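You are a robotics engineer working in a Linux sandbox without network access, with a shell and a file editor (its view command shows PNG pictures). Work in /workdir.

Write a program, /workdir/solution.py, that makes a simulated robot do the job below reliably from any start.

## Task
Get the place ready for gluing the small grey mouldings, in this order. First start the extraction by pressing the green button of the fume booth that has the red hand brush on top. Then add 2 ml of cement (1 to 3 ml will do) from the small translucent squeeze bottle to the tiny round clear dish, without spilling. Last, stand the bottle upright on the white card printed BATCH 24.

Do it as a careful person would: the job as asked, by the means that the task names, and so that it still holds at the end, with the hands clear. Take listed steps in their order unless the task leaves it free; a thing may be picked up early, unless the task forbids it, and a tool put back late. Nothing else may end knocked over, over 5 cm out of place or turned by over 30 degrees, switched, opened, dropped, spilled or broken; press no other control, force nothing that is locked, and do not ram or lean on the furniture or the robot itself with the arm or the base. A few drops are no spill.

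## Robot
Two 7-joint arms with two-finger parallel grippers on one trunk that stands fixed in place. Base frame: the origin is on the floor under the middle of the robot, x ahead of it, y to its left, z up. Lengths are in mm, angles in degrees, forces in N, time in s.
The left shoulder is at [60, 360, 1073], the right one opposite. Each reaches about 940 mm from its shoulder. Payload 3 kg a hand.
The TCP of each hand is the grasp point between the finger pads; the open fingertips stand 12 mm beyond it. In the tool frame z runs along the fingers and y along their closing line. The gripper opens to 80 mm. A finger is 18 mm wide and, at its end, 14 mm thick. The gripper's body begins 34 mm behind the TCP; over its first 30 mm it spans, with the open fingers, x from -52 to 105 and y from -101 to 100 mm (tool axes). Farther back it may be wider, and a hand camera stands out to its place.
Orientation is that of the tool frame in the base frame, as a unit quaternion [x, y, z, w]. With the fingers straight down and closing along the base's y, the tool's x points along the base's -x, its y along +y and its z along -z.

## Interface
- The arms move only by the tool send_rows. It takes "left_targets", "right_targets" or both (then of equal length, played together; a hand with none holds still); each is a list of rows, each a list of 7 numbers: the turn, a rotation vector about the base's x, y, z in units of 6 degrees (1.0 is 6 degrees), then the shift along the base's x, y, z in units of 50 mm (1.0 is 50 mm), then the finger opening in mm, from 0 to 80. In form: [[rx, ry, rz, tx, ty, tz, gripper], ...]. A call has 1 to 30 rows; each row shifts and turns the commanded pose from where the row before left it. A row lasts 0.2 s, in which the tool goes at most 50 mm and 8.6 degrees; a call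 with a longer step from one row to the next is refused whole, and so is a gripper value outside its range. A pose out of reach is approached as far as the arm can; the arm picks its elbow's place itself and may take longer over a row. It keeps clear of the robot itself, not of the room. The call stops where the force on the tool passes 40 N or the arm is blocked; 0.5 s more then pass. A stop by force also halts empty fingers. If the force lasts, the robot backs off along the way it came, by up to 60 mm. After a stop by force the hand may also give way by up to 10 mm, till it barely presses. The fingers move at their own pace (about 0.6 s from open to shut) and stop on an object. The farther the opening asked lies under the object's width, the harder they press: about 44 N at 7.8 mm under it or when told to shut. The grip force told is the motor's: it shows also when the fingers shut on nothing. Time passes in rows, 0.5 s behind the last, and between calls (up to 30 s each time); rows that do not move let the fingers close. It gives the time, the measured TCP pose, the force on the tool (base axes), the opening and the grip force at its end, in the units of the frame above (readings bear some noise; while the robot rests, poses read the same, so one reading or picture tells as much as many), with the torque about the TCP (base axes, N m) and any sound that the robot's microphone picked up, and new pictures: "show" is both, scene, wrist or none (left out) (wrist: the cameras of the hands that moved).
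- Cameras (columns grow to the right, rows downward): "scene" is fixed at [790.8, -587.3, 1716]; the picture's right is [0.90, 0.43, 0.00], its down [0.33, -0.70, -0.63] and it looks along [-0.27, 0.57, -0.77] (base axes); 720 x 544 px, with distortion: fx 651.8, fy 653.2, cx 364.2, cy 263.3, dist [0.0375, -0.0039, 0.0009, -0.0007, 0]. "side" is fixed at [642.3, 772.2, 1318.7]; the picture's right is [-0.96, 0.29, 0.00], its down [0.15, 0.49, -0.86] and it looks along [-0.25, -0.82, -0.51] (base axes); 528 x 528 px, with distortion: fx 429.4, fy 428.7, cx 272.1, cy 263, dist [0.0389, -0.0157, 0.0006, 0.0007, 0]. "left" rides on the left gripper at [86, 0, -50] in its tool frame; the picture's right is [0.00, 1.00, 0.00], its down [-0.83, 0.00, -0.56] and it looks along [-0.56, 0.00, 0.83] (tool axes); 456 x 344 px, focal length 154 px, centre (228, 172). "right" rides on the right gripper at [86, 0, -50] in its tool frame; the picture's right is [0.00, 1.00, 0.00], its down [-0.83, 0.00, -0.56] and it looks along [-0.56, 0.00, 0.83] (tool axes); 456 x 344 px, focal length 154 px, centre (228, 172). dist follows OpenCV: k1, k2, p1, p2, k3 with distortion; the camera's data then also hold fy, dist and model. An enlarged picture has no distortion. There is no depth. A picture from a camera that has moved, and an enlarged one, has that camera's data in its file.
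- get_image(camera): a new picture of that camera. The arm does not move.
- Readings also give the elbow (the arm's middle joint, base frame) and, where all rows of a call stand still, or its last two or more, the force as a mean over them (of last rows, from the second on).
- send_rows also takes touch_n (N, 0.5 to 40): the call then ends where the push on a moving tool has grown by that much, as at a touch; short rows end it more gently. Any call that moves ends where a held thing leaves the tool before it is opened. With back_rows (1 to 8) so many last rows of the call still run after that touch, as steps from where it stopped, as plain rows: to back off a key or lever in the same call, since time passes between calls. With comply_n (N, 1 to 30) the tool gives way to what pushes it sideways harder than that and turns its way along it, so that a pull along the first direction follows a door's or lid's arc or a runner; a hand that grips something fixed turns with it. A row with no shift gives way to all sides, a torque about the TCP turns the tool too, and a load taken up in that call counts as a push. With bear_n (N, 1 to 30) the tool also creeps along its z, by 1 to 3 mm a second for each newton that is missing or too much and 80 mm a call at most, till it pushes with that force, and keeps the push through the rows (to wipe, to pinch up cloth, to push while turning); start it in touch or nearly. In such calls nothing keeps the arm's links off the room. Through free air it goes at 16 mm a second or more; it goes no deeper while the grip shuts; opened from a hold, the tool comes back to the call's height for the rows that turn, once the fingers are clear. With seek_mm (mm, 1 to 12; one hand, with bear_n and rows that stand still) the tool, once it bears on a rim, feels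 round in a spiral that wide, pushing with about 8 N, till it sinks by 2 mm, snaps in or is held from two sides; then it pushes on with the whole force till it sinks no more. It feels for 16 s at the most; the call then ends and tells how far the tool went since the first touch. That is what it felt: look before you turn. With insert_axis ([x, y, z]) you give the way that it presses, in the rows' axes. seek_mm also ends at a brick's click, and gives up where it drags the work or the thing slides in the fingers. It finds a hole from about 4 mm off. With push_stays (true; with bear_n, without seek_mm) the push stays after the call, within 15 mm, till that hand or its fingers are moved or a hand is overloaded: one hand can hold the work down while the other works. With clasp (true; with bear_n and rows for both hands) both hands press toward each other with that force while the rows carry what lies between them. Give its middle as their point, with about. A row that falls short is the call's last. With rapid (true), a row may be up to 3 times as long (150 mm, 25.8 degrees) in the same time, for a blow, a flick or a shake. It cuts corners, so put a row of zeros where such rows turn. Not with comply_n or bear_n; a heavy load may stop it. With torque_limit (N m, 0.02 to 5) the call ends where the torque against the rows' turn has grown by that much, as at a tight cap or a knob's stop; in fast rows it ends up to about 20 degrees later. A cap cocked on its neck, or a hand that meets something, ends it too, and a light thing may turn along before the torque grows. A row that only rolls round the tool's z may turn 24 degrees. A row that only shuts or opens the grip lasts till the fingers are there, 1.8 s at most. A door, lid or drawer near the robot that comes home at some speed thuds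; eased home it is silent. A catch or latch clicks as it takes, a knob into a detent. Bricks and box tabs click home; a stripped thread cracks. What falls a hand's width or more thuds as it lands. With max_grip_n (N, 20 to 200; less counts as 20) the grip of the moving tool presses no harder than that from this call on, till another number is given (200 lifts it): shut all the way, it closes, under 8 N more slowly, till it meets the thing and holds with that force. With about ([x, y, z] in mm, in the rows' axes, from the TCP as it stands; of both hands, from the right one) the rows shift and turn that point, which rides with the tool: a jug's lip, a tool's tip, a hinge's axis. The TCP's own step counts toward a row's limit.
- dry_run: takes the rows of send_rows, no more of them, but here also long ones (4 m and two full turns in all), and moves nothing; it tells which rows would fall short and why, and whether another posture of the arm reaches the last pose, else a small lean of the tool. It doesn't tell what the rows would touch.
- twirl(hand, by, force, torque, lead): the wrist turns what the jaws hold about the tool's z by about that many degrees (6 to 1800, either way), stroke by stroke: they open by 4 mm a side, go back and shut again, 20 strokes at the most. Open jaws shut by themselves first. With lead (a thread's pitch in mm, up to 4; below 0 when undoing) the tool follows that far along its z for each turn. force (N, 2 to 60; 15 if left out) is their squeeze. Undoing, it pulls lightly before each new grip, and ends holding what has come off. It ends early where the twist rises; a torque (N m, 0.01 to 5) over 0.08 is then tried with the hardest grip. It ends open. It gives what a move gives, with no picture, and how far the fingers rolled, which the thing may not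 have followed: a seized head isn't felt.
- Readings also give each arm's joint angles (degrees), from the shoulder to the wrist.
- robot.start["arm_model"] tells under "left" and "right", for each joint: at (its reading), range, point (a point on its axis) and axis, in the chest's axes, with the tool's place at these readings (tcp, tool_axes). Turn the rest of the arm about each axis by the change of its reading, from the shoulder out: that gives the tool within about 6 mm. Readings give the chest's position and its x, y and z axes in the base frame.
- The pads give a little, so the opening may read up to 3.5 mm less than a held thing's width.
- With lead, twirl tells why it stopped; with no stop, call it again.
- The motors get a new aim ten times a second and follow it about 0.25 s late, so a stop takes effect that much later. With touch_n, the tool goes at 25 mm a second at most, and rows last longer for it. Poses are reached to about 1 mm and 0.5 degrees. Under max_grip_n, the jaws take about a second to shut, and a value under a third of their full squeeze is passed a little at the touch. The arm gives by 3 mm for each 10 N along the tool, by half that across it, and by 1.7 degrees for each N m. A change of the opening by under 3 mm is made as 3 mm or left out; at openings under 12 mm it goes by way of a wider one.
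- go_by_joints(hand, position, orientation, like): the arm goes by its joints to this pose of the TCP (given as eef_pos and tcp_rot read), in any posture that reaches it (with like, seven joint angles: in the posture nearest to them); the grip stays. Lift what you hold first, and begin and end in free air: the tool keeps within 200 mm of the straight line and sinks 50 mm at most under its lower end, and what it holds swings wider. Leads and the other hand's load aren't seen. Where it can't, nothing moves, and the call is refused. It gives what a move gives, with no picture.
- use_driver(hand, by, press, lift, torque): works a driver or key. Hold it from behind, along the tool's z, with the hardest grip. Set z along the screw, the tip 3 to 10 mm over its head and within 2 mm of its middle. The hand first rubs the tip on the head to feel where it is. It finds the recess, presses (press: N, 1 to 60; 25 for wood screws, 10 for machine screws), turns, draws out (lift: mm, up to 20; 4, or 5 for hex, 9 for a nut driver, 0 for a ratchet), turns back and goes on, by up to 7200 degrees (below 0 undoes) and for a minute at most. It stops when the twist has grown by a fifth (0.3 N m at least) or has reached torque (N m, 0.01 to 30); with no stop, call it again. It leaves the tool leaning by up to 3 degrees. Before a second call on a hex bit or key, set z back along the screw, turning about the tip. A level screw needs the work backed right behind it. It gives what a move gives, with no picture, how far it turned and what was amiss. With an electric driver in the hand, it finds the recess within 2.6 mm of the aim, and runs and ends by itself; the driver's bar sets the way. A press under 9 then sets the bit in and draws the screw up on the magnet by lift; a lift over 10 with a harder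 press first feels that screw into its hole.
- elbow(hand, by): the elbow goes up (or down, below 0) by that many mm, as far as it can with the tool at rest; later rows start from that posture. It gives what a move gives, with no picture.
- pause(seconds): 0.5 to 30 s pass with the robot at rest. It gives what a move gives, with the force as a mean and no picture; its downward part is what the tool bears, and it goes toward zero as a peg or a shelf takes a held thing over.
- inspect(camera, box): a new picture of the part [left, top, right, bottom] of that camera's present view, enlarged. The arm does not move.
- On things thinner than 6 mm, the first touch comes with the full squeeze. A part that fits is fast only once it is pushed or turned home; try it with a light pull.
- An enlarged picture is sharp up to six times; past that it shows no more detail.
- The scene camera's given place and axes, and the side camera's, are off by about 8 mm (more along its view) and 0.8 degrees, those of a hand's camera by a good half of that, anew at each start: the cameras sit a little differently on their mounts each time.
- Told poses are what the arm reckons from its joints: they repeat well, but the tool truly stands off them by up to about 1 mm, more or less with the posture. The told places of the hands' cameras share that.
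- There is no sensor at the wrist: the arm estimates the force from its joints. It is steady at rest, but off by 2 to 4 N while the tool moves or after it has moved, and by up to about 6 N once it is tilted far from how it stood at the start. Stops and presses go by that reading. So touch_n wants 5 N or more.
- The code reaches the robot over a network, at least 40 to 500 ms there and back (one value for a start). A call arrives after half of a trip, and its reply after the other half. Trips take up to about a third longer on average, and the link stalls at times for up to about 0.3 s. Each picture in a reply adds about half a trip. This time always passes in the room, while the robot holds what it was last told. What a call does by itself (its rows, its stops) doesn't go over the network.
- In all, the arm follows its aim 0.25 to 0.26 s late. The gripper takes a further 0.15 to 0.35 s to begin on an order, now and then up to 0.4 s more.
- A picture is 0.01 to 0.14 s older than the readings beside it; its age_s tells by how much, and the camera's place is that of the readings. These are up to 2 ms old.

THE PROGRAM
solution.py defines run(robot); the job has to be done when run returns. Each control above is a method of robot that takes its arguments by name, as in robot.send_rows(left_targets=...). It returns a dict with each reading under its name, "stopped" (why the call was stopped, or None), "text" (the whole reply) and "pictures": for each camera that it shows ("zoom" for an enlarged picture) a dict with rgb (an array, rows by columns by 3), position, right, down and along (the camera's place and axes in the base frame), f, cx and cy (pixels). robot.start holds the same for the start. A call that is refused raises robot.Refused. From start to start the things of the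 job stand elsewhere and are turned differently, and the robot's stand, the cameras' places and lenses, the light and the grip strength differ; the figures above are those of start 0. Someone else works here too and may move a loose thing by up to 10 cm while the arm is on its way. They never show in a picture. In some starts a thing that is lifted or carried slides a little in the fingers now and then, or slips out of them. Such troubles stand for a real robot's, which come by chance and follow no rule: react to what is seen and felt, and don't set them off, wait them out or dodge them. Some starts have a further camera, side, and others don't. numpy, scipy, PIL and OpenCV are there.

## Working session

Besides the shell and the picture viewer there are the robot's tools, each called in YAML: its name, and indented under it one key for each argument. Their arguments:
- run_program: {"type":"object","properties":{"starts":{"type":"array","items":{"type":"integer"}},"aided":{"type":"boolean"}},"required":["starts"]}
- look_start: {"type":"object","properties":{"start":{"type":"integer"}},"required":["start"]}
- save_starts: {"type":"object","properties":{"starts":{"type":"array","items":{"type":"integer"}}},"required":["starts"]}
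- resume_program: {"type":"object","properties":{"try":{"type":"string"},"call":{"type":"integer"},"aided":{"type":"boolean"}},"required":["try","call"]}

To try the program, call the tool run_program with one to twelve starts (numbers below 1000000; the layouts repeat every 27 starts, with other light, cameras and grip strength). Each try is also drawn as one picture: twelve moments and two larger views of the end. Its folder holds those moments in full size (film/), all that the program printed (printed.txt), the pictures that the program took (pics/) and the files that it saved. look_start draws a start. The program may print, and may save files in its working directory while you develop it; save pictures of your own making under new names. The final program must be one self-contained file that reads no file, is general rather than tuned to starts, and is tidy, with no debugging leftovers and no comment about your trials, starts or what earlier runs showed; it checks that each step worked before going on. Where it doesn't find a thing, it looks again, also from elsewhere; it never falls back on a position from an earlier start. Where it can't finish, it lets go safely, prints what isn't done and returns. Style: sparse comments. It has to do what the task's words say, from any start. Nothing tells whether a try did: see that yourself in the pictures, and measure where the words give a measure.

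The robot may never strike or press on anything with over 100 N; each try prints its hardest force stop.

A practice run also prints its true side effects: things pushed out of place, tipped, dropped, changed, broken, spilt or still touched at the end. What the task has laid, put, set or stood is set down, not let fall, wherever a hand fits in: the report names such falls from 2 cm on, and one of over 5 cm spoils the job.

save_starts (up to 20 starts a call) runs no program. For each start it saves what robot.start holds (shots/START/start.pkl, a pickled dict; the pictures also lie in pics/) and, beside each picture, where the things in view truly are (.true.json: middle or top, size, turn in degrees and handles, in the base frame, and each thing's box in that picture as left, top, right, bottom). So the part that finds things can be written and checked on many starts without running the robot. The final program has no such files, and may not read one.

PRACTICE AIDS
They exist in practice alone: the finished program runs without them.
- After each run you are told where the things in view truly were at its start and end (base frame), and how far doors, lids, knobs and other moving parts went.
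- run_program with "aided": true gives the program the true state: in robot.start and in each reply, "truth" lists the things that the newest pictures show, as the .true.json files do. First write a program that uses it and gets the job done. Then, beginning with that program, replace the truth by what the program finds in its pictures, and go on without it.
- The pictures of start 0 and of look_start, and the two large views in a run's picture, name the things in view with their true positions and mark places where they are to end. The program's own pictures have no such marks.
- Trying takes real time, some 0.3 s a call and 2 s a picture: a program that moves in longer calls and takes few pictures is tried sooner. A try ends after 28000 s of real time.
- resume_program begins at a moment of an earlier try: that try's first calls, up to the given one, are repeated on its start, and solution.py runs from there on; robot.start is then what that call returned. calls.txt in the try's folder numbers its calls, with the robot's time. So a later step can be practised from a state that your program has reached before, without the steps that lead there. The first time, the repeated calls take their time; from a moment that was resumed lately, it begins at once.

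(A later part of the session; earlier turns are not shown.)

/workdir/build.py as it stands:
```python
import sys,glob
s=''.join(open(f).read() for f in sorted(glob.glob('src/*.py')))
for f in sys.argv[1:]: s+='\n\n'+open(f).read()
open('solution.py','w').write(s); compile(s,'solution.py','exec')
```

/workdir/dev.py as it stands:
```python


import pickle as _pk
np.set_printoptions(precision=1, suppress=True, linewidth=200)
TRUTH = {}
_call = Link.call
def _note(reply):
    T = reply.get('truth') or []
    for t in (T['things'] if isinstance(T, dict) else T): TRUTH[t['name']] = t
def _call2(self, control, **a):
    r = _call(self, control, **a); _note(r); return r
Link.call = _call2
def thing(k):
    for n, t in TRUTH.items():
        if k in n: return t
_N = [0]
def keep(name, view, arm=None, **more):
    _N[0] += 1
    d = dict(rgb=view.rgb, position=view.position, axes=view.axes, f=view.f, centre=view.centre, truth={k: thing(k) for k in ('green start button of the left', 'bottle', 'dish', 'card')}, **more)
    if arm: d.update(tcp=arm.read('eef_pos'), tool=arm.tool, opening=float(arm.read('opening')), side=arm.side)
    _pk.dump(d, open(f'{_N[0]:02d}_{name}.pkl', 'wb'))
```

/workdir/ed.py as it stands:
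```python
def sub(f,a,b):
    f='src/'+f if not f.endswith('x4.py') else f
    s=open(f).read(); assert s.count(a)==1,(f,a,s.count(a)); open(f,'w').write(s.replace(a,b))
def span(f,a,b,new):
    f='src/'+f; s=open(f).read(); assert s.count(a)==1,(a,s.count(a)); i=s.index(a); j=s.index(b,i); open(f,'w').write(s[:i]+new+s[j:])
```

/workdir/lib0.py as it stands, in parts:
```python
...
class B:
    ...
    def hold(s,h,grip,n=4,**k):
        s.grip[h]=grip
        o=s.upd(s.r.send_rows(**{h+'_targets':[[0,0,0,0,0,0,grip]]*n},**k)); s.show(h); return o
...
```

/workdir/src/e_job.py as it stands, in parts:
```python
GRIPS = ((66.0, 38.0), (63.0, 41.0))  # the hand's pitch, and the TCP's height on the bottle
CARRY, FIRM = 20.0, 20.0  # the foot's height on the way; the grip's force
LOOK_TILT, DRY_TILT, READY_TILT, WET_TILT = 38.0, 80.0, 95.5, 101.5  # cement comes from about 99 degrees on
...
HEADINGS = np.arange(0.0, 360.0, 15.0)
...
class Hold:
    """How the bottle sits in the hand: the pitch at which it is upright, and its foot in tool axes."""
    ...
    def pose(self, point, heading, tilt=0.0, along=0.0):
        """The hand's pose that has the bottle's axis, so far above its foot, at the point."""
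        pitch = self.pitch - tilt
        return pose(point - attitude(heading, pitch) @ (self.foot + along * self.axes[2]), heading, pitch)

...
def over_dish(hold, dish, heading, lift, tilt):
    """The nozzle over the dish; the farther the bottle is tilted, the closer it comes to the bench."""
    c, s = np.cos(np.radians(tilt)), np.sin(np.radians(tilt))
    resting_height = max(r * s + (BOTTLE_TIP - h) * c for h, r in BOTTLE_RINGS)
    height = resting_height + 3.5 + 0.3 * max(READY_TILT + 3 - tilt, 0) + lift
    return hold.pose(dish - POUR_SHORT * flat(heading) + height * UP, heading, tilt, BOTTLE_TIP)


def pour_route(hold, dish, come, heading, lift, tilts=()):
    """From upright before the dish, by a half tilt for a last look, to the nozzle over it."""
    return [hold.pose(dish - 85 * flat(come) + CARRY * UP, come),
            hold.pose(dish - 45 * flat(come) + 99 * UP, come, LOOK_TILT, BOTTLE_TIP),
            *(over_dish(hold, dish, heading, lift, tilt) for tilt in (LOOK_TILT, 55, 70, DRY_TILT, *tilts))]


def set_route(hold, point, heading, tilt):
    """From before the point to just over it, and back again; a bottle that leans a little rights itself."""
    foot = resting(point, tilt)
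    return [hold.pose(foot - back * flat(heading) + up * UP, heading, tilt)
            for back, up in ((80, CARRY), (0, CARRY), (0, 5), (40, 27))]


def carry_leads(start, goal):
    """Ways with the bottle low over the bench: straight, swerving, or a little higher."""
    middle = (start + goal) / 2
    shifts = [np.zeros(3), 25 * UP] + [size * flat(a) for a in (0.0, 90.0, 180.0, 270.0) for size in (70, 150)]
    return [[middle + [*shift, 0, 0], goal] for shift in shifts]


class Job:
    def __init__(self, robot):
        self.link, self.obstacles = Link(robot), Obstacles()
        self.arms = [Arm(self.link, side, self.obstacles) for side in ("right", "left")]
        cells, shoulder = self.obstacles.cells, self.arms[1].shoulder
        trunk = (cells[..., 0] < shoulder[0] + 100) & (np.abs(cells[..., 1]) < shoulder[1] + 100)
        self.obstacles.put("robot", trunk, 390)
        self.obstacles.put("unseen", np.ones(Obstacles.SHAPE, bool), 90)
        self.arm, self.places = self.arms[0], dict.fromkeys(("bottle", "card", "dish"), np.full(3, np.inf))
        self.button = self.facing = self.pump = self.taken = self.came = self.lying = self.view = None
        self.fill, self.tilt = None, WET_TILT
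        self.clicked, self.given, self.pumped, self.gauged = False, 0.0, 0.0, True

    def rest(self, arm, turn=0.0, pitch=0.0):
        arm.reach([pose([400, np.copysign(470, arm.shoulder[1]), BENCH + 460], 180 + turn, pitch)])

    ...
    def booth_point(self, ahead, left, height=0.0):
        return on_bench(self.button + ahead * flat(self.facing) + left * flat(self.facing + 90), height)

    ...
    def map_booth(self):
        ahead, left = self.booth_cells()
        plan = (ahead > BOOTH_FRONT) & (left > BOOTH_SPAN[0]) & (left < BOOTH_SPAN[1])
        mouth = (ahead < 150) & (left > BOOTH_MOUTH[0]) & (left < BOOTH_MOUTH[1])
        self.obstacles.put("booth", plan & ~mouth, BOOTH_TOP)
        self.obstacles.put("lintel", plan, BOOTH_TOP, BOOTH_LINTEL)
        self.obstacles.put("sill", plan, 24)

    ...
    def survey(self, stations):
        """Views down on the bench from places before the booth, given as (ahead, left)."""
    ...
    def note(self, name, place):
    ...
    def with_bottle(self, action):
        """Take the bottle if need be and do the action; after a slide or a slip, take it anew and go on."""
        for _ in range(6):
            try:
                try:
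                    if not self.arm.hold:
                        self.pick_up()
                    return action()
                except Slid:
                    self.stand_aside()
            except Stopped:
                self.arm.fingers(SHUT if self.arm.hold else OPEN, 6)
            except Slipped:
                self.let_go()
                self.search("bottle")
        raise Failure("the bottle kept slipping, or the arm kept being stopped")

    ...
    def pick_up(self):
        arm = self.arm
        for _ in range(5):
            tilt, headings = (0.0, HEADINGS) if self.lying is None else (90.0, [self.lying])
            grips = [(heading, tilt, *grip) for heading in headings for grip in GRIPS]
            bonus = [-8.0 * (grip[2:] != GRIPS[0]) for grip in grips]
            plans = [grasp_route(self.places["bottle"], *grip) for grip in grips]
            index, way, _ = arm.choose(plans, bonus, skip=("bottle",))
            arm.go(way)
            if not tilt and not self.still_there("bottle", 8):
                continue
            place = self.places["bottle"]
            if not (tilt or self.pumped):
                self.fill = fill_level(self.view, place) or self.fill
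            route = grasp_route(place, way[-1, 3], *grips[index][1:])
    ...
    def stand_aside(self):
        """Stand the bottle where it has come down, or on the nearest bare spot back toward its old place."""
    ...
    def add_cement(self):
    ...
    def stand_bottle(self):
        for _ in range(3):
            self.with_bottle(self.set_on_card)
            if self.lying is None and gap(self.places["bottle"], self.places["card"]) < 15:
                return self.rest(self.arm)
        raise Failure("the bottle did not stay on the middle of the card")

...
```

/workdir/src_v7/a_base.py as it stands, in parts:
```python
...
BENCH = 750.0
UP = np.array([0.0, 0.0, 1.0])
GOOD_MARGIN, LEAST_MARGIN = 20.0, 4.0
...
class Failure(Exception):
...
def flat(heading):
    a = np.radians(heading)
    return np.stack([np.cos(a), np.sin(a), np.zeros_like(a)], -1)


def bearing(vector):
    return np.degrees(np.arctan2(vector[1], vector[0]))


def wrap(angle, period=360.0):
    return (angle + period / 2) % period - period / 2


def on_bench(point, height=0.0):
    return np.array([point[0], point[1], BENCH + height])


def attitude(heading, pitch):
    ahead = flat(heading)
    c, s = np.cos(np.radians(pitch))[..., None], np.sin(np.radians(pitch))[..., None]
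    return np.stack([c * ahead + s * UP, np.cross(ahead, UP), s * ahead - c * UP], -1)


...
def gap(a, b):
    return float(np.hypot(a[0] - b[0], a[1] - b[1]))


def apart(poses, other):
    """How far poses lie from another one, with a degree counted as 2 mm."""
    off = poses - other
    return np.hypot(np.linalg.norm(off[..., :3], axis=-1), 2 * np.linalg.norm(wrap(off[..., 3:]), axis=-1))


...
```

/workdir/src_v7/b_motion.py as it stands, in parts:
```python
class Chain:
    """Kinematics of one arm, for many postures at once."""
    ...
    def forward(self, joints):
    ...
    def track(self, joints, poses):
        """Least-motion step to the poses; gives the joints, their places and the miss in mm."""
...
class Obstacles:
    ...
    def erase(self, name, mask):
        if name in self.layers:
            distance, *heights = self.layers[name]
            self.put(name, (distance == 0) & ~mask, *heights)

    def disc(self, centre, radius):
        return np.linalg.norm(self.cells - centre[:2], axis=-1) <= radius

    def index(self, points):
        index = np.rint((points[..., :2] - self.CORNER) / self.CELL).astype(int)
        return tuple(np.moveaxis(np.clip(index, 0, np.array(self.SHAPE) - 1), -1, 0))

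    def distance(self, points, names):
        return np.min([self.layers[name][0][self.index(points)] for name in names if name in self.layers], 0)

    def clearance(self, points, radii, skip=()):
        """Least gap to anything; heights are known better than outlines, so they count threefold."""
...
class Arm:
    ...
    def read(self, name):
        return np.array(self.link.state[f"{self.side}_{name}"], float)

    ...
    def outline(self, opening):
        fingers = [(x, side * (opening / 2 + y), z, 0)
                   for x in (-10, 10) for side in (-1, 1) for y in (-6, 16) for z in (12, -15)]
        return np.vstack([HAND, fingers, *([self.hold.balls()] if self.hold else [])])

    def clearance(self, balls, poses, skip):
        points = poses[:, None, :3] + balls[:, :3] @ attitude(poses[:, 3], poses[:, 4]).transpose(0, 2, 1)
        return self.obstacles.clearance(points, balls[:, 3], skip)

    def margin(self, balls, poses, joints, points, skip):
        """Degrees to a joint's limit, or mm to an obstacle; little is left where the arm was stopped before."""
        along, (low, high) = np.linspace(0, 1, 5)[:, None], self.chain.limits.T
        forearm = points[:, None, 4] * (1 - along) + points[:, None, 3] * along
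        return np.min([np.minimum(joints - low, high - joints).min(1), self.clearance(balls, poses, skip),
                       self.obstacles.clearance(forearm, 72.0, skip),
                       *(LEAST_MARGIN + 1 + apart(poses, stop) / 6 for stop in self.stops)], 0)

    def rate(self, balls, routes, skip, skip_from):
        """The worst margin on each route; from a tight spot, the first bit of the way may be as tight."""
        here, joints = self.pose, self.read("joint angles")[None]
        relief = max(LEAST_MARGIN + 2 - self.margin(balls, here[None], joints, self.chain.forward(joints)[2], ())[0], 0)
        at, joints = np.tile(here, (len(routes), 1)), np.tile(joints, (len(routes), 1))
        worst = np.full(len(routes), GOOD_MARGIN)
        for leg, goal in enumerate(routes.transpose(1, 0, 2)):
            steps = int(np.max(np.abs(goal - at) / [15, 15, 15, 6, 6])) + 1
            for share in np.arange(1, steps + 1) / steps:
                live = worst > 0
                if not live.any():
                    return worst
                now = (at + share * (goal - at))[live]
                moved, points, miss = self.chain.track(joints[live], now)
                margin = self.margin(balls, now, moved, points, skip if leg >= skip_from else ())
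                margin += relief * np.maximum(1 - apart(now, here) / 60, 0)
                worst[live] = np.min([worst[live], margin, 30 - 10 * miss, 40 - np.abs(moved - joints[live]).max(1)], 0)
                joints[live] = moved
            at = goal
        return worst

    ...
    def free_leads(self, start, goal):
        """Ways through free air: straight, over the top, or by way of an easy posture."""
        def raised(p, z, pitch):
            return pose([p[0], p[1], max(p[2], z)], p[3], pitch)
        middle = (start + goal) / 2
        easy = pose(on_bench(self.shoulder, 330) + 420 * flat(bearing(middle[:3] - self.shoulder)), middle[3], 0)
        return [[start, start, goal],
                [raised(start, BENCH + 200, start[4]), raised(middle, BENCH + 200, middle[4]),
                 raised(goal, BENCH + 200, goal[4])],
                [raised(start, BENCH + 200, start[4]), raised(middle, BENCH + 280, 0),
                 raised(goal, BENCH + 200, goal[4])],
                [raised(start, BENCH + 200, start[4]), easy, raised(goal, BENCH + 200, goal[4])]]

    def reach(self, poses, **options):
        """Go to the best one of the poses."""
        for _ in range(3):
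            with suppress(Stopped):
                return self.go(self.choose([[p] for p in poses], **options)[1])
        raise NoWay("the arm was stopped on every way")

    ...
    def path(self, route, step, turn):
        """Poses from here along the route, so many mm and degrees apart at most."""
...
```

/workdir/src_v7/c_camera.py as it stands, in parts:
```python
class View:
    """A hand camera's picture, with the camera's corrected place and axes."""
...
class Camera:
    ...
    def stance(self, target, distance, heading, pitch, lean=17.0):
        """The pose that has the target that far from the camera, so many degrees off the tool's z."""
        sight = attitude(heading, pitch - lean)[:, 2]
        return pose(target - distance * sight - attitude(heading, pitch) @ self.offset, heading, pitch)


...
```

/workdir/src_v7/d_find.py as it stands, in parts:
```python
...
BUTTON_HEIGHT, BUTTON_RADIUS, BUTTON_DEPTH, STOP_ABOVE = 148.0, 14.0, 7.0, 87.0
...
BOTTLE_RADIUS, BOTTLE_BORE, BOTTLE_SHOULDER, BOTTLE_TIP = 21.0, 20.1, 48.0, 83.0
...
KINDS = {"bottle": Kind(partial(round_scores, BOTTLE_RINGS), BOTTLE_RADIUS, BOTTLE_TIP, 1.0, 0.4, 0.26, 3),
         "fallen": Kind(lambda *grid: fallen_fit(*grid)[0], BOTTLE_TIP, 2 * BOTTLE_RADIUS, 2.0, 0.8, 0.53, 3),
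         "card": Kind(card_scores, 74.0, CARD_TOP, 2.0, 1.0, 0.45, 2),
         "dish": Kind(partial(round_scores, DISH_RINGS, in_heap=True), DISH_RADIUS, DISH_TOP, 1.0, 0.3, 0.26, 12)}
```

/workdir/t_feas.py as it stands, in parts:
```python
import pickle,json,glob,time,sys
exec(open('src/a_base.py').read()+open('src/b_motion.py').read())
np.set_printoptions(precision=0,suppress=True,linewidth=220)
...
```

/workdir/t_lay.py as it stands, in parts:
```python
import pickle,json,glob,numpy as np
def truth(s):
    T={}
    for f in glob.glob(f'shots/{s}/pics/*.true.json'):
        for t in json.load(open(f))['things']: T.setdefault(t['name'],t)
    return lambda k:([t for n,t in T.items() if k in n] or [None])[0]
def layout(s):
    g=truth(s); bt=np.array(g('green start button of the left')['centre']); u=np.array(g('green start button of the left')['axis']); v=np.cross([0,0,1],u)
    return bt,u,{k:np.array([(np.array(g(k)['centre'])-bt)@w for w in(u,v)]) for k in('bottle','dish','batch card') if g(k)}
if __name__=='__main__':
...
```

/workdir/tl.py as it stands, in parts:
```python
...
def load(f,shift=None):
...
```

```bash
cd /workdir && nproc && cat > t_sim.py <<'EOF'
"""kinematic mock of the flow after the button, on random places"""
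import os; os.environ['OMP_NUM_THREADS']=os.environ['OPENBLAS_NUM_THREADS']='1'
import sys,glob,pickle,time,io,contextlib
exec(''.join(open(f).read() for f in sorted(glob.glob('src/*.py'))))
cv2.setNumThreads(1)
from t_lay import layout
np.set_printoptions(precision=0,suppress=True,linewidth=200)
RUNS={}
for r in sorted(glob.glob('runs/07[0-2]_start*')): RUNS[int(r.split('start')[1])%27]=r
class Robot:
    class Refused(Exception): pass
    def __init__(s,start):
        s.start=start; s.ch={k:Chain(start,k) for k in('left','right')}; s.q={k:np.array(start[k+'_joint angles'],float) for k in s.ch}; s.calls=0
        s.start=dict(start); [s.start.update(s.reading(k,80)) for k in s.ch]
    def reading(s,k,op):
        tcp,tool,_,_=s.ch[k].forward(s.q[k][None])
        return {k+'_eef_pos':tcp[0],k+'_tcp_rot':Rotation.from_matrix(tool[0]).as_quat(),k+'_joint angles':s.q[k].copy(),k+'_opening':max(op,39.),k+'_grip_force':19. if op==0 else 12.6,'stopped':None}
    def pause(s,**k): return {'stopped':None}
    def send_rows(s,**a):
        k='left' if 'left_targets' in a else 'right'; ch=s.ch[k]; tcp,tool,_,_=ch.forward(s.q[k][None]); p,R=tcp[0],tool[0]; s.calls+=1
        assert len(a[k+'_targets'])<=30
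        for row in a[k+'_targets']:
            assert np.linalg.norm(row[3:6])<=1.0 and np.linalg.norm(row[:3])*6<=8.6,row
            p=p+50*np.array(row[3:6]); R=Rotation.from_rotvec(np.radians(6*np.array(row[:3]))).as_matrix()@R; x,y,z=R.T
            q,_,miss=ch.track(s.q[k][None],pose(p,bearing([-y[1],y[0]]),np.degrees(np.arctan2(x[2],-z[2])))[None])
            if np.abs(q[0]-s.q[k]).max()<60: s.q[k]=np.clip(q[0],*ch.limits.T)
        return s.reading(k,row[6])
TRUE={}
def _sight(s,name,near):
    if name=='bottle' and gap(near,TRUE[name])>1 and s.arm.pose[2]<BENCH+130: TRUE[name]=on_bench(near)
    s.note(name,TRUE[name].copy()); return True
Job.sight=_sight
def _visits(s,name,views):
    with suppress(NoWay):
        s.arm.reach([s.arm.camera.stance(TRUE[name],200+KINDS[name].top,h,p) for h in HEADINGS[::2] for p in(30,12)]); yield TRUE[name]
Job.visits=_visits
Hold.measured=lambda s,arm:s
Job.view_dish=lambda s:1
rim_centre=lambda v,d:d
dish_level=lambda v,d:None
fill_level=lambda v,d:None
PORTION=2
Camera.panorama=lambda s:1
room_heading=lambda v,n:n
_mb=Job.map_bench
def trial(seed):
    rng=np.random.default_rng(seed); L=int(rng.choice(list(RUNS))); bt,u,P=layout(L); W=float(os.environ.get('W',0))
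    job=Job(Robot(pickle.load(open(f'shots/{L}/start.pkl','rb')))); job.facing=bearing(u); job.button=bt-BUTTON_DEPTH*u+3*u; job.map_booth()
    views=[View(d['rgb'],d['f'],d['centre'],d['position'],d['axes']) for d in(pickle.load(open(f,'rb')) for f in sorted(glob.glob(RUNS[L]+'/*survey.pkl'))[:2])]
    def mb(s,_):
        _mb(s,views)
        for k,r in(('bottle',50),('batch card',75)): s.obstacles.erase('clutter',s.obstacles.disc(s.booth_point(*P[k]),r))
    Job.map_bench=mb; mb(job,0); ob=job.obstacles
    while 1:
        Q={'bottle':rng.uniform([-350-W,320-W],[-225+W,655+W]),'dish':rng.uniform([-405-W,278-W],[-80+W/2,630+W]),'card':rng.uniform([-550,380-W],[-325+W,660+W])}
        T={k:job.booth_point(*v) for k,v in Q.items()}
        if gap(T['bottle'],T['dish'])>68 and gap(T['bottle'],T['card'])>125 and gap(T['dish'],T['card'])>100 and ob.distance(T['bottle'],('tray','clutter'))>24 and ob.distance(T['dish'],('tray','sill'))>30 and ob.distance(T['card'],('tray','clutter'))>45: break
    TRUE.update(T); t=time.time(); stage='cement'
    try:
        for arm in job.arms: job.rest(arm)
        job.add_cement(); stage='card'; job.stand_bottle(); res='ok'
    except Failure as f:
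        import traceback; res=f'FAIL {stage} {f} '+'>'.join(x.name for x in traceback.extract_tb(f.__traceback__)[2:])
    return seed,L,Q,res,sum(len(a.stops) for a in job.arms),time.time()-t
if __name__=='__main__':
    from multiprocessing import Pool
    a,b=map(int,sys.argv[1:3]); n=0
    with Pool(os.cpu_count()) as p:
        for seed,L,Q,res,stops,t in p.imap_unordered(trial,range(a,b)):
            n+=res=='ok'
            if res!='ok' or stops or b-a<9: print(seed,'L',L,*Q.values(),res,stops,f'{t:.0f}s',flush=True)
    print(n,'of',b-a)
EOF
time python t_sim.py 0 4
```

```text
2
0 L 21 [-259.  502.] [-101.  565.] [-549.  620.] ok 0 5s
1 L 10 [-336.  529.] [-153.  494.] [-344.  391.] ok 0 8s
2 L 20 [-343.  412.] [-191.  476.] [-516.  501.] ok 0 8s
3 L 20 [-320.  588.] [-216.  311.] [-453.  514.] ok 0 8s
4 of 4
real	0m17.213s
user	0m30.525s
sys	0m0.440s
```

```bash
cd /workdir; time python t_sim.py 4 130
```

```text
22 L 19 [-325.  350.] [-193.  440.] [-328.  618.] FAIL card no safe way for the arm was found rest>reach>choose 0 8s
43 L 11 [-315.  461.] [-404.  387.] [-336.  615.] FAIL card no safe way for the arm was found rest>reach>choose 0 9s
97 L 8 [-296.  494.] [-87. 341.] [-382.  389.] FAIL cement the bottle cannot be brought over the dish with_bottle>pour>plan_pour 0 5s
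123 of 126
real	8m31.367s
user	16m45.310s
sys	0m2.990s
```

```bash
cd /workdir && cat > t_sim2.py <<'EOF'
import sys; seed=int(sys.argv[1]); src=open('t_sim.py').read().split("if __name__")[0]; exec(src)
_ch=Arm.choose; LAST={}
def choose(s,*a,**k):
    try: r=_ch(s,*a,**k); print('choose',len(a[0]),'->',r[1][-1],flush=True); return r
    except NoWay as e:
        j=s.read('joint angles')[None]; b=s.outline(80)
        print('NOWAY',e,len(a[0]),'at',s.pose,j,'margin here',s.margin(b,s.pose[None],j,s.chain.forward(j)[2],()))
        pts=s.pose[None,None,:3]+b[:,:3]@attitude(s.pose[3:4],s.pose[4:5]).transpose(0,2,1)
        print({n:round(float(s.obstacles.clearance(pts,b[:,3],[m for m in s.obstacles.layers if m!=n])[0])) for n in s.obstacles.layers}); LAST.update(arm=s,a=a,k=k); raise
Arm.choose=choose
print(trial(seed))
if len(sys.argv)>2: exec(open(sys.argv[2]).read())
EOF
python t_sim2.py 22; python t_sim2.py 43 | tail -6; python t_sim2.py 97 | tail -6
```

```text
choose 1 -> [ 400. -470. 1210.  180.    0.]
choose 1 -> [ 400.  470. 1210.  180.    0.]
choose 10 -> [ 568.  328. 1126. -180.   17.]
choose 10 -> [ 658.  158. 1131. -180.    5.]
choose 24 -> [ 614.  137.  964. -180.   12.]
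choose 24 -> [ 619.  406.  883. -180.   12.]
choose 3 -> [619. 406. 900. 180.  12.]
choose 24 -> [753. 227. 888. 180.  12.]
choose 3 -> [ 753.  227.  900. -180.   12.]
choose 24 -> [ 678.  137.  938. -180.   30.]
choose 48 -> [ 591.  233.  828. -105.   66.]
choose 216 -> [ 690.  142.  808. -275.   66.]
choose 96 -> [565. 137. 808. 255.  66.]
choose 3 -> [ 591.  233.  826. -105.   66.]
choose 48 -> [ 591.  233.  828. -105.   66.]
choose 96 -> [ 632.  365.  810. -210.   66.]
choose 3 -> [649. 355. 828. 150.  66.]
NOWAY no safe way for the arm was found 1 at [648. 355. 828. 150.  66.] [[ 10.  82.  -3.  28. -23. 132. -27.]] margin here [17.]
{'robot': 144, 'booth': 116, 'lintel': 28, 'sill': 116, 'tray': 115, 'bin': 144, 'unseen': 137, 'dish': 120, 'clutter': 108, 'bottle': 67}
(22, 19, {'bottle': array([-325.,  350.]), 'dish': array([-193.,  440.]), 'card': array([-328.,  618.])}, 'FAIL card no safe way for the arm was found rest>reach>choose>choose', 0, 5.962386846542358)
choose 48 -> [475. 398. 828. -90.  66.]
choose 96 -> [ 531.  431.  810. -195.   66.]
choose 3 -> [551. 426. 828. 165.  66.]
NOWAY no safe way for the arm was found 1 at [551. 426. 828. 165.  66.] [[-12.  54.  14.  81. -23. 113.  -6.]] margin here [19.]
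{'robot': 144, 'booth': 54, 'lintel': 19, 'sill': 113, 'tray': 102, 'bin': 144, 'unseen': 84, 'dish': 144, 'clutter': 108, 'bottle': 70}
(43, 11, {'bottle': array([-315.,  461.]), 'dish': array([-404.,  387.]), 'card': array([-336.,  615.])}, 'FAIL card no safe way for the arm was found rest>reach>choose>choose', 0, 6.564622640609741)
choose 48 -> [594. 331. 828. -90.  66.]
NOWAY no safe way for the arm was found 216 at [594. 231. 808. -90.  66.] [[-15.  38.  13. 118.  71.  64.  29.]] margin here [56.]
{'robot': 64, 'booth': 64, 'lintel': 64, 'sill': 64, 'tray': 64, 'bin': 64, 'unseen': 64, 'dish': 64, 'clutter': 58}
NOWAY no safe way for the arm was found 1800 at [594. 231. 808. -90.  66.] [[-15.  38.  13. 118.  71.  64.  29.]] margin here [56.]
{'robot': 64, 'booth': 64, 'lintel': 64, 'sill': 64, 'tray': 64, 'bin': 64, 'unseen': 64, 'dish': 64, 'clutter': 58}
(97, 8, {'bottle': array([-296.,  494.]), 'dish': array([-87., 341.]), 'card': array([-382.,  389.])}, 'FAIL cement the bottle cannot be brought over the dish with_bottle>pour>plan_pour', 0, 5.253096103668213)
```

```bash
cd /workdir && cat > p.py <<'EOF'
from ed import *
sub('b_motion.py','''        def raised(p, z, pitch):
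            return pose([p[0], p[1], max(p[2], z)], p[3], pitch)
''','''        def raised(p, height=200, pitched=1.0):
            return pose([p[0], p[1], max(p[2], BENCH + height)], p[3], pitched * p[4])
''')
span('b_motion.py','''        return [[start, start, goal],''','''    def reach(''','''        return [[start, start, goal],
                [raised(start), raised(middle), raised(goal)],
                [raised(start), raised(middle, 280, 0), raised(goal)],
                [raised(start, 200, 0.4), raised(middle, 280, 0), raised(goal, 200, 0.4)],
                [raised(start), easy, raised(goal)]]

''')
EOF
cat ed.py; python p.py; sed -n '/def free_leads/,/def send/p' src/b_motion.py
cat > t_sim3.py <<'EOF'
arm=LAST['arm']; ob=arm.obstacles; hold=arm.hold; dish=TRUE['dish']; b=arm.outline(39)
for lift in (4,8,16):
    row=[]
    for h in range(0,360,15):
        P=np.array(pour_route(hold,dish,h,h,lift,(90,95.5,102)))[2:]
        pts=P[:,None,:3]+b[:,:3]@attitude(P[:,3],P[:,4]).transpose(0,2,1)
        c={n:ob.clearance(pts,b[:,3],[m for m in ob.layers if m!=n]).min() for n in ob.layers}; n=min(c,key=c.get); row.append(f'{h}:{n[:3]}{c[n]:.0f}')
    print(lift,*row)
img=np.full((*ob.SHAPE,3),255,np.uint8)
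for n,c in(('lintel',(220,220,220)),('booth',(90,90,90)),('tray',(0,200,255)),('bin',(255,0,0)),('clutter',(0,0,0)),('dish',(0,0,255))): img[ob.layers[n][0]==0]=c
i,j=ob.index(dish); cv2.imwrite('view/a.png',cv2.resize(img[i-100:i+60,j-120:j+120][::-1,::-1],None,fx=3,fy=3,interpolation=0))
EOF
python t_sim2.py 22 | tail -1;  python t_sim2.py 43 | tail -1; python t_sim2.py 97 t_sim3.py | tail -3
```

```text
def sub(f,a,b):
    f='src/'+f if not f.endswith('x4.py') else f
    s=open(f).read(); assert s.count(a)==1,(f,a,s.count(a)); open(f,'w').write(s.replace(a,b))
def span(f,a,b,new):
    f='src/'+f; s=open(f).read(); assert s.count(a)==1,(a,s.count(a)); i=s.index(a); j=s.index(b,i); open(f,'w').write(s[:i]+new+s[j:])
    def free_leads(self, start, goal):
        """Ways through free air: straight, over the top, or by way of an easy posture."""
        def raised(p, height=200, pitched=1.0):
            return pose([p[0], p[1], max(p[2], BENCH + height)], p[3], pitched * p[4])
        middle = (start + goal) / 2
        easy = pose(on_bench(self.shoulder, 330) + 420 * flat(bearing(middle[:3] - self.shoulder)), middle[3], 0)
        return [[start, start, goal],
                [raised(start), raised(middle), raised(goal)],
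                [raised(start), raised(middle, 280, 0), raised(goal)],
                [raised(start, 200, 0.4), raised(middle, 280, 0), raised(goal, 200, 0.4)],
                [raised(start), easy, raised(goal)]]

    def reach(self, poses, **options):
        """Go to the best one of the poses."""
        for _ in range(3):
            with suppress(Stopped):
                return self.go(self.choose([[p] for p in poses], **options)[1])
        raise NoWay("the arm was stopped on every way")

    def send(self, rows, shut_from=None, **options):
(22, 19, {'bottle': array([-325.,  350.]), 'dish': array([-193.,  440.]), 'card': array([-328.,  618.])}, 'FAIL card no safe way for the arm was found rest>reach>choose>choose', 0, 8.060781478881836)
(43, 11, {'bottle': array([-315.,  461.]), 'dish': array([-404.,  387.]), 'card': array([-336.,  615.])}, 'FAIL card no safe way for the arm was found rest>reach>choose>choose', 0, 8.799862384796143)
4 0:lin-41 15:lin-39 30:lin-32 45:lin-21 60:lin-1 75:clu3 90:clu5 105:lin1 120:lin-35 135:lin-56 150:lin-56 165:lin-56 180:lin-56 195:lin-56 210:lin-56 225:lin-56 240:lin-35 255:lin1 270:clu5 285:clu7 300:lin-1 315:lin-21 330:lin-32 345:lin-39
8 0:lin-44 15:lin-42 30:lin-34 45:lin-22 60:lin-1 75:clu6 90:clu13 105:lin1 120:lin-35 135:lin-56 150:lin-56 165:lin-56 180:lin-56 195:lin-56 210:lin-56 225:lin-56 240:lin-35 255:lin1 270:clu9 285:clu10 300:lin-1 315:lin-22 330:lin-34 345:lin-42
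16 0:lin-47 15:lin-44 30:lin-35 45:lin-23 60:lin-2 75:lin19 90:clu29 105:lin1 120:lin-35 135:lin-56 150:lin-56 165:lin-56 180:lin-56 195:lin-56 210:lin-56 225:lin-56 240:lin-35 255:lin1 270:clu22 285:lin19 300:lin-2 315:lin-23 330:lin-35 345:lin-44
```

```bash
cd /workdir && cat > t_sim3.py <<'EOF'
arm=LAST['arm']; ob=arm.obstacles
def why(route,b,skip=()):
    at,q=arm.pose,arm.read('joint angles')[None]; out=[]
    for leg,goal in enumerate(route):
        n=int(np.max(np.abs(goal-at)/[15,15,15,6,6]))+1; worst=(99,'')
        for sh in np.arange(1,n+1)/n:
            now=(at+sh*(goal-at))[None]; m,pts,miss=arm.chain.track(q,now); al=np.linspace(0,1,5)[:,None]; fore=pts[:,None,4]*(1-al)+pts[:,None,3]*al
            P=now[:,None,:3]+b[:,:3]@attitude(now[:,3],now[:,4]).transpose(0,2,1); lo,hi=arm.chain.limits.T; jm=np.minimum(m-lo,hi-m)[0]
            c=[(jm.min(),f'q{jm.argmin()+1}'),(30-10*miss[0],'miss'),(40-np.abs(m-q).max(),'jump')]
            for nme in ob.layers:
                sk=[x for x in ob.layers if x!=nme]; c+=[(ob.clearance(P,b[:,3],sk)[0],nme),(ob.clearance(fore,72.,sk)[0],'fore-'+nme)]
            worst=min(worst,min(c)); q=m
        out.append(f'{worst[1]}{worst[0]:.0f}'); at=goal
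    return ' '.join(out)
if not arm.hold:
    g=LAST['a'][0][0][0]; g=g+[0,0,0,-360*round((g[3]-arm.pose[3])/360),0]
    for lead in arm.free_leads(arm.pose,g): print(why([*lead,g],arm.outline(80)))
else:
    for h in (75,90,270,285):
      for t in (0,-360):
        r=np.array(pour_route(arm.hold,TRUE['dish'],h+t,h+t,12,(90,95.5,102))); print(h+t,why([*carry_leads(arm.pose,r[0])[0],*r],arm.outline(39)))
EOF
python t_sim2.py 22 t_sim3.py| tail -5;  python t_sim2.py 43 t_sim3.py| tail -5; python t_sim2.py 97 t_sim3.py | tail -8
```

```text
q217 q217 miss-1704 miss30
lintel1 miss14 miss30 miss30
lintel1 miss6 miss30 miss30
miss-782 miss30 miss30 miss30
lintel1 miss1 miss30 miss30
lintel19 lintel19 lintel-0 miss30
lintel-23 lintel4 miss30 miss30
lintel-23 lintel-3 q430 miss30
lintel-5 q429 q430 miss30
lintel-23 lintel-1 miss30 miss30
75 q5-39 miss-815 miss-2018 miss-13866 miss-16165 miss-12728 q1-2510 q1-2513 q1-2516 q1-2517 q1-2519
-285 miss-13881 miss-15552 miss-13468 miss-12910 miss-13431 q1-8686 q1-8683 q1-8683 q1-8683 q1-8683 q1-8682
90 q5-50 miss-11645 miss-11673 miss-12873 miss-16736 miss-16140 miss-6984 q7-3044 q7-3035 q7-3027 q7-3024
-270 miss-12845 miss-18589 miss-11957 miss-16956 q7-3823 miss-13883 miss-13058 miss-14148 q4-4637 q4-4634 q4-4633
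270 q5-124 miss-14303 q4-12259 q4-12264 q4-12262 q4-12260 q4-12254 q4-12245 q4-12232 q4-12203 q4-12221
-90 clutter28 clutter28 clutter28 clutter22 miss30 q727 q718 q712 miss-81 miss-137 miss-222
285 q5-128 miss-14797 q7-8385 q7-8381 q7-8348 q7-8339 q7-8326 q7-8316 q7-8311 q7-8304 miss-12717
-75 clutter28 clutter28 clutter28 clutter27 q730 q714 q74 q7-1 miss-79 miss-343 miss-600
```

```bash
cd /workdir && cat > p.py <<'EOF'
from ed import *
span('b_motion.py','''        """Ways through free air''','''    def reach(''','''        """Ways through free air: straight, over the top, drawn in a little, or by way of an easy posture."""
        def raised(p, height=200, pitched=1.0, inward=0.0):
            shift = inward * flat(bearing(self.shoulder - p[:3]))
            return pose([p[0], p[1], max(p[2], BENCH + height)] + shift, p[3], pitched * p[4])
        middle = (start + goal) / 2
        easy = pose(on_bench(self.shoulder, 330) + 420 * flat(bearing(middle[:3] - self.shoulder)), middle[3], 0)
        return [[start, start, goal],
                [raised(start), raised(middle), raised(goal)],
                [raised(start), raised(middle, 280, 0), raised(goal)],
                [raised(start, 200, 0.8, 80), raised(middle, 280, 0, 80), raised(goal)],
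                [raised(start), easy, raised(goal)]]

''')
f='e_job.py'
sub(f,'''after a slide or a slip, take it anew and go on."""''','''after a slide, a slip or a dead end, take it anew."""''')
sub(f,'''                except Slid:
                    self.stand_aside()
''','''                except Slid:
                    self.stand_aside()
                except NoWay:
                    if not self.arm.hold:
                        raise
                    self.dead_ends.append(self.came)
                    self.stand_aside()
''')
sub(f,'''"the bottle kept slipping, or the arm kept being stopped"''','''"the bottle kept slipping, or the arm found no way with it"''')
sub(f,'''self.fill, self.tilt = None, WET_TILT''','''self.fill, self.tilt, self.dead_ends = None, WET_TILT, []''')
sub(f,'''            bonus = [-8.0 * (grip[2:] != GRIPS[0]) for grip in grips]
''','''            bonus = [-8.0 * (grip[2:] != GRIPS[0]) - sum(max(90 - abs(wrap(grip[0] - h)), 0) for h in self.dead_ends)
                     for grip in grips]
''')
sub(f,'''                return self.rest(self.arm)
        raise Failure("the bottle did not stay''','''                with suppress(NoWay):
                    self.rest(self.arm)
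                return
        raise Failure("the bottle did not stay''')
EOF
python p.py; python t_sim2.py 22 | tail -2;  python t_sim2.py 43 | tail -2; python t_sim2.py 97 | tail -14|cut -c1-150
```

```text
{'robot': 144, 'booth': 116, 'lintel': 28, 'sill': 116, 'tray': 115, 'bin': 144, 'unseen': 137, 'dish': 120, 'clutter': 108, 'bottle': 67}
(22, 19, {'bottle': array([-325.,  350.]), 'dish': array([-193.,  440.]), 'card': array([-328.,  618.])}, 'ok', 0, 8.84862470626831)
choose 1 -> [ 400.  470. 1210.  180.    0.]
(43, 11, {'bottle': array([-315.,  461.]), 'dish': array([-404.,  387.]), 'card': array([-336.,  615.])}, 'ok', 0, 9.660528898239136)
NOWAY no safe way for the arm was found 216 at [594. 231. 808. 105.  66.] [[ 20.  52.  11.  88. -48. 100. -25.]] margin here [47.]
{'robot': 64, 'booth': 64, 'lintel': 64, 'sill': 64, 'tray': 64, 'bin': 64, 'unseen': 64, 'dish': 64, 'clutter': 48}
NOWAY no safe way for the arm was found 1800 at [594. 231. 808. 105.  66.] [[ 20.  52.  11.  88. -48. 100. -25.]] margin here [47.]
{'robot': 64, 'booth': 64, 'lintel': 64, 'sill': 64, 'tray': 64, 'bin': 64, 'unseen': 64, 'dish': 64, 'clutter': 48}
choose 96 -> [594. 231. 808. 105.  66.]
choose 3 -> [620. 134. 826. 105.  66.]
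choose 48 -> [523. 302. 828. 315.  66.]
NOWAY no safe way for the arm was found 216 at [594. 231. 808. -45.  66.] [[  1.  28.   4. 135. 132.  52.  12.]] margin here [32.]
{'robot': 64, 'booth': 64, 'lintel': 64, 'sill': 64, 'tray': 64, 'bin': 64, 'unseen': 64, 'dish': 64, 'clutter': 58}
NOWAY no safe way for the arm was found 1800 at [594. 231. 808. -45.  66.] [[  1.  28.   4. 135. 132.  52.  12.]] margin here [32.]
{'robot': 64, 'booth': 64, 'lintel': 64, 'sill': 64, 'tray': 64, 'bin': 64, 'unseen': 64, 'dish': 64, 'clutter': 58}
choose 96 -> [594. 231. 808. -45.  66.]
choose 3 -> [523. 302. 826. -45.  66.]
(97, 8, {'bottle': array([-296.,  494.]), 'dish': array([-87., 341.]), 'card': array([-382.,  389.])}, 'FAIL cement the bottle kept slipping, or the a
```

```bash
cd /workdir && python - <<'EOF'
s=open('t_sim.py').read()
s=s.replace("        T={k:job.booth_point(*v)","        if os.environ.get('TIGHT'): Q['dish'][0]=rng.uniform(-125,-65); Q['dish'][1]=rng.uniform(250,660)\n        T={k:job.booth_point(*v)")
s=s.replace("job.add_cement(); stage='card'; job.stand_bottle(); res='ok'","job.add_cement(); stage='card'; os.environ.get('TIGHT') or job.stand_bottle(); res='ok'")
s=s.replace("TRUE={}\n","""TRUE={}
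if os.environ.get('GRAD'):
    def pour_route(hold, dish, come, heading, lift, tilts=()):
        turned=lambda tilt: np.interp(tilt,(25,DRY_TILT-5),(come,heading))
        return [hold.pose(dish - 85 * flat(come) + CARRY * UP, come),
            hold.pose(dish - 45 * flat(come) + 99 * UP, come, LOOK_TILT, BOTTLE_TIP),
            *(over_dish(hold, dish, turned(tilt), lift, tilt) for tilt in (LOOK_TILT, 55, 70, DRY_TILT, *tilts))]
""")
s=s.replace("sum(len(a.stops) for a in job.arms)","sum(len(a.stops) for a in job.arms)+10*len(job.dead_ends)")
open('t_sim.py','w').write(s)
EOF
time TIGHT=1 timeout 570 python t_sim.py 200 250 | cut -c1-130
```

```text
50 of 50
real	2m17.364s
user	4m25.090s
sys	0m2.200s
```

```bash
cd /workdir && time GRAD=1 TIGHT=1 timeout 570 python t_sim.py 200 250 | cut -c1-130
```

```text
50 of 50
real	2m12.319s
user	4m16.990s
sys	0m2.013s
```

```bash
cd /workdir && GRAD=1 python t_sim2.py 97 | tail -3|cut -c1-190; time W=70 timeout 540 python t_sim.py 300 390 | cut -c1-170
```

```text
choose 3 -> [508. 226. 828. -90.  66.]
choose 1 -> [ 400.  470. 1210. -180.    0.]
(97, 8, {'bottle': array([-296.,  494.]), 'dish': array([-87., 341.]), 'card': array([-382.,  389.])}, 'ok', 0, 6.467259407043457)
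329 L 16 [-349.  340.] [-50. 435.] [-340.  701.] FAIL cement the bottle kept slipping, or the arm found no way with it with_bottle 60 26s
341 L 24 [-289.  475.] [-80. 243.] [-463.  610.] FAIL cement the bottle kept slipping, or the arm found no way with it with_bottle 60 44s
350 L 0 [-419.  601.] [-85. 217.] [-444.  380.] FAIL cement the bottle kept slipping, or the arm found no way with it with_bottle 60 44s
354 L 17 [-375.  342.] [-63. 624.] [-428.  657.] FAIL cement the bottle kept slipping, or the arm found no way with it with_bottle 60 25s
356 L 3 [-368.  389.] [-407.  243.] [-513.  347.] FAIL cement no safe way for the arm was found with_bottle>stand_aside>choose 10 6s
369 L 18 [-411.  419.] [-427.  215.] [-332.  606.] FAIL cement the bottle kept slipping, or the arm found no way with it with_bottle 60 23s
371 L 24 [-277.  307.] [-73. 230.] [-510.  657.] FAIL cement the bottle kept slipping, or the arm found no way with it with_bottle 60 28s
375 L 23 [-160.  408.] [-65. 252.] [-289.  536.] FAIL cement the bottle kept slipping, or the arm found no way with it with_bottle 60 23s
82 of 90
real	8m3.010s
user	15m49.146s
sys	0m2.950s
```

```bash
cd /workdir && cat > p.py <<'EOF'
from ed import *
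span('e_job.py','''    """From upright before the dish, by a half tilt''','''def set_route''','''    """From upright before the dish, by a half tilt for a last look, to the nozzle over it."""
    tilts = LOOK_TILT, 55, 70, DRY_TILT, *tilts
    return [hold.pose(dish - 85 * flat(come) + CARRY * UP, come),
            hold.pose(dish - 45 * flat(come) + 99 * UP, come, LOOK_TILT, BOTTLE_TIP),
            *(over_dish(hold, dish, np.interp(tilt, (25, 75), (come, heading)), lift, tilt) for tilt in tilts)]


''')
EOF
python p.py; cat > t_sim4.py <<'EOF'
arm=LAST['arm']; ob=arm.obstacles; hold=arm.hold or Hold(66.,-38*attitude(0.,66.)[2]); arm.hold=hold; dish=TRUE['dish']; b=arm.outline(39)
for lift in (16,):
    row=[]
    for h in range(0,360,15):
        P=np.array(pour_route(hold,dish,h,h,lift,(90,95.5,102)))[4:]
        pts=P[:,None,:3]+b[:,:3]@attitude(P[:,3],P[:,4]).transpose(0,2,1)
        c={n:ob.clearance(pts,b[:,3],[m for m in ob.layers if m!=n]).min() for n in ob.layers if n!='bottle'}; n=min(c,key=c.get); row.append(f'{h}:{n[:3]}{c[n]:.0f}')
    print(lift,*row)
EOF
for s in 329 341 350 354; do (W=70 python t_sim2.py $s t_sim4.py | tail -2 | cut -c1-330) ; done & for s in 356 369 371 375; do (W=70 python t_sim2.py $s t_sim4.py | tail -2 | cut -c1-330) ; done; wait
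```

```text
choose 1 -> [ 400.  470. 1210. -180.    0.]
(356, 3, {'bottle': array([-368.,  389.]), 'dish': array([-407.,  243.]), 'card': array([-513.,  347.])}, 'ok', 0, 6.005630970001221)
(329, 16, {'bottle': array([-349.,  340.]), 'dish': array([-50., 435.]), 'card': array([-340.,  701.])}, 'FAIL cement the bottle kept slipping, or the arm found no way with it with_bottle', 60, 22.82087755203247)
16 0:lin-56 15:lin-56 30:lin-56 45:lin-56 60:lin-41 75:lin-20 90:lin4 105:lin-8 120:lin-17 135:lin-26 150:lin-32 165:lin-35 180:lin-38 195:lin-35 210:lin-32 225:lin-26 240:lin-17 255:lin-8 270:lin4 285:lin-20 300:lin-41 315:lin-56 330:lin-56 345:lin-56
(341, 24, {'bottle': array([-289.,  475.]), 'dish': array([-80., 243.]), 'card': array([-463.,  610.])}, 'FAIL cement no safe way for the arm was found with_bottle>stand_aside>choose>choose', 11, 5.404786109924316)
16 0:lin-56 15:lin-53 30:lin-44 45:lin-29 60:lin-11 75:lin10 90:clu25 105:lin22 120:lin13 135:lin4 150:lin-2 165:lin-5 180:lin-8 195:lin-5 210:lin-2 225:lin4 240:lin13 255:lin22 270:clu27 285:lin10 300:lin-11 315:lin-29 330:lin-44 345:lin-53
(369, 18, {'bottle': array([-411.,  419.]), 'dish': array([-427.,  215.]), 'card': array([-332.,  606.])}, 'FAIL cement the bottle kept slipping, or the arm found no way with it with_bottle', 60, 22.934423446655273)
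16 0:uns0 15:uns0 30:uns0 45:uns0 60:uns0 75:uns0 90:uns0 105:uns0 120:uns0 135:uns0 150:uns0 165:uns0 180:uns0 195:uns0 210:uns0 225:uns0 240:uns0 255:uns0 270:uns0 285:uns0 300:uns0 315:uns0 330:uns0 345:uns0
choose 1 -> [ 400.  470. 1210. -180.    0.]
(350, 0, {'bottle': array([-419.,  601.]), 'dish': array([-85., 217.]), 'card': array([-444.,  380.])}, 'ok', 0, 7.023391246795654)
(354, 17, {'bottle': array([-375.,  342.]), 'dish': array([-63., 624.]), 'card': array([-428.,  657.])}, 'FAIL cement the bottle kept slipping, or the arm found no way with it with_bottle', 60, 22.352977514266968)
16 0:lin-56 15:boo-56 30:boo-50 45:boo-32 60:boo-14 75:boo3 90:boo0 105:boo0 120:lin-5 135:lin-14 150:lin-20 165:lin-23 180:boo-26 195:boo-26 210:boo-23 225:boo-14 240:boo-5 255:boo0 270:boo0 285:lin-8 300:lin-29 315:lin-47 330:lin-56 345:lin-56
(371, 24, {'bottle': array([-277.,  307.]), 'dish': array([-73., 230.]), 'card': array([-510.,  657.])}, 'FAIL cement the bottle kept slipping, or the arm found no way with it with_bottle', 60, 31.942779541015625)
16 0:lin-56 15:lin-56 30:lin-50 45:lin-35 60:lin-17 75:lin4 90:lin28 105:lin16 120:lin7 135:lin-2 150:lin-8 165:lin-14 180:lin-14 195:lin-14 210:lin-8 225:lin-2 240:lin7 255:lin16 270:clu26 285:lin4 300:lin-17 315:lin-35 330:lin-50 345:lin-56
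(375, 23, {'bottle': array([-160.,  408.]), 'dish': array([-65., 252.]), 'card': array([-289.,  536.])}, 'FAIL cement the bottle kept slipping, or the arm found no way with it with_bottle', 60, 28.526623010635376)
16 0:lin-56 15:lin-56 30:lin-56 45:lin-44 60:lin-26 75:lin-5 90:lin19 105:lin7 120:lin-2 135:lin-11 150:lin-17 165:lin-20 180:lin-23 195:lin-20 210:lin-17 225:lin-11 240:lin-2 255:lin7 270:lin19 285:lin-5 300:lin-26 315:lin-44 330:lin-56 345:lin-56Traceback (most recent call last):
  File "/workdir/t_sim2.py", line 12, in <module>
    if len(sys.argv)>2: exec(open(sys.argv[2]).read())
                        ~~~~^^^^^^^^^^^^^^^^^^^^^^^^^^
  File "<string>", line 1, in <module>
KeyError: 'arm'
Traceback (most recent call last):
  File "/workdir/t_sim2.py", line 12, in <module>
    if len(sys.argv)>2: exec(open(sys.argv[2]).read())
                        ~~~~^^^^^^^^^^^^^^^^^^^^^^^^^^
  File "<string>", line 1, in <module>
KeyError: 'arm'
```

```bash
cd /workdir && cat >> t_sim2.py <<'EOF'
EOF
python - <<'EOF'
s=open('/workdir/t_sim2.py').read()
s=s.replace("print(trial(seed))","""_bo=Arm.back_off
def bo(s,path): print('STOPPED at',s.pose,s.read('joint angles'),'aim',path[-1]); _bo(s,path)
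Arm.back_off=bo
print(trial(seed))""")
open('/workdir/t_sim2.py','w').write(s)
EOF
W=70 python t_sim2.py 341 | tail -12 | cut -c1-250
```

```text
choose 3 -> [760. 175. 900. -90.  30.]
choose 24 -> [ 699.  368.  939. -150.   30.]
choose 48 -> [601. 412. 828. -90.  66.]
choose 216 -> [803. 164. 808. -85.  66.]
STOPPED at [803.  70. 832. -96.  68.] [ 6. 99. 26.  6. 43. 84. 85.] aim [803. 164. 808. -85.  66.]
NOWAY no safe way for the arm was found 216 at [784. 115. 723. -98.  23.] [[13. 99.  3.  6. 21. 81. 92.]] margin here [-203.]
{'robot': -203, 'booth': -203, 'lintel': -203, 'sill': -203, 'tray': -203, 'bin': -203, 'unseen': -203, 'clutter': -203, 'dish': -203}
NOWAY no safe way for the arm was found 1800 at [784. 115. 723. -98.  23.] [[13. 99.  3.  6. 21. 81. 92.]] margin here [-203.]
{'robot': -203, 'booth': -203, 'lintel': -203, 'sill': -203, 'tray': -203, 'bin': -203, 'unseen': -203, 'clutter': -203, 'dish': -203}
NOWAY no safe way for the arm was found 96 at [784. 115. 723. -98.  23.] [[13. 99.  3.  6. 21. 81. 92.]] margin here [-203.]
{'robot': -203, 'booth': -203, 'lintel': -203, 'sill': -203, 'tray': -203, 'bin': -203, 'unseen': -203, 'clutter': -203, 'dish': -203}
(341, 24, {'bottle': array([-289.,  475.]), 'dish': array([-80., 243.]), 'card': array([-463.,  610.])}, 'FAIL cement no safe way for the arm was found with_bottle>stand_aside>choose>choose', 11, 5.6788249015808105)
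```

```bash
cd /workdir && cat > p.py <<'EOF'
from ed import *
span('b_motion.py','''        """Degrees to a joint's limit''','''    def rate(''','''        """Degrees to a joint's limit, or mm to an obstacle or to full stretch; little is left at an earlier stop."""
        along, (low, high) = np.linspace(0, 1, 5)[:, None], self.chain.limits.T
        forearm = points[:, None, 4] * (1 - along) + points[:, None, 3] * along
        slack = np.linalg.norm(points[:, [3, 4, 4]] - points[:, [1, 3, 1]], axis=-1) @ [1, 1, -1]
        return np.min([np.minimum(joints - low, high - joints).min(1), 2 * slack, self.clearance(balls, poses, skip),
                       self.obstacles.clearance(forearm, 72.0, skip),
                       *(LEAST_MARGIN + 1 + apart(poses, stop) / 6 for stop in self.stops)], 0)

''')
EOF
python p.py; cat > t_x2.py <<'EOF'
src=open('t_sim.py').read().split("if __name__")[0]; exec(src)
ch=Chain(pickle.load(open('shots/0/start.pkl','rb')),'left')
for q4 in (20,27,30,35,40,50,60):
    p=ch.forward(np.array([[1.3,73.5,3.9,q4,1.4,126.9,5.]]))[2]; print(q4,'%.1f'%(np.linalg.norm(p[:,[3,4,4]]-p[:,[1,3,1]],axis=-1)@[1,1,-1])[0],end='; ')
print(p[0])
EOF
python t_x2.py;  W=70 python t_sim2.py 341 | tail -1 | cut -c1-250; time timeout 540 python t_sim.py 0 110 | cut -c1-170
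```

```text
20 1.2; 27 0.0; 30 0.3; 35 1.8; 40 4.8; 50 14.6; 60 29.8; [[  60.  360. 1073.]
 [  60.  360. 1073.]
 [ 363.  353. 1163.]
 [ 386.  347. 1084.]
 [ 721.  320.  880.]
 [ 721.  320.  880.]
 [ 630.  313.  776.]]
(341, 24, {'bottle': array([-289.,  475.]), 'dish': array([-80., 243.]), 'card': array([-463.,  610.])}, 'ok', 30, 32.18060898780823)
110 of 110
real	8m3.764s
user	15m51.818s
sys	0m3.083s
```

```bash
cd /workdir && python build.py dev.py x4.py && awk 'length>120{print FILENAME":"FNR}' src/*.py; rm -rf src_v8; cp -r src src_v8
```

```text
(no output)
```

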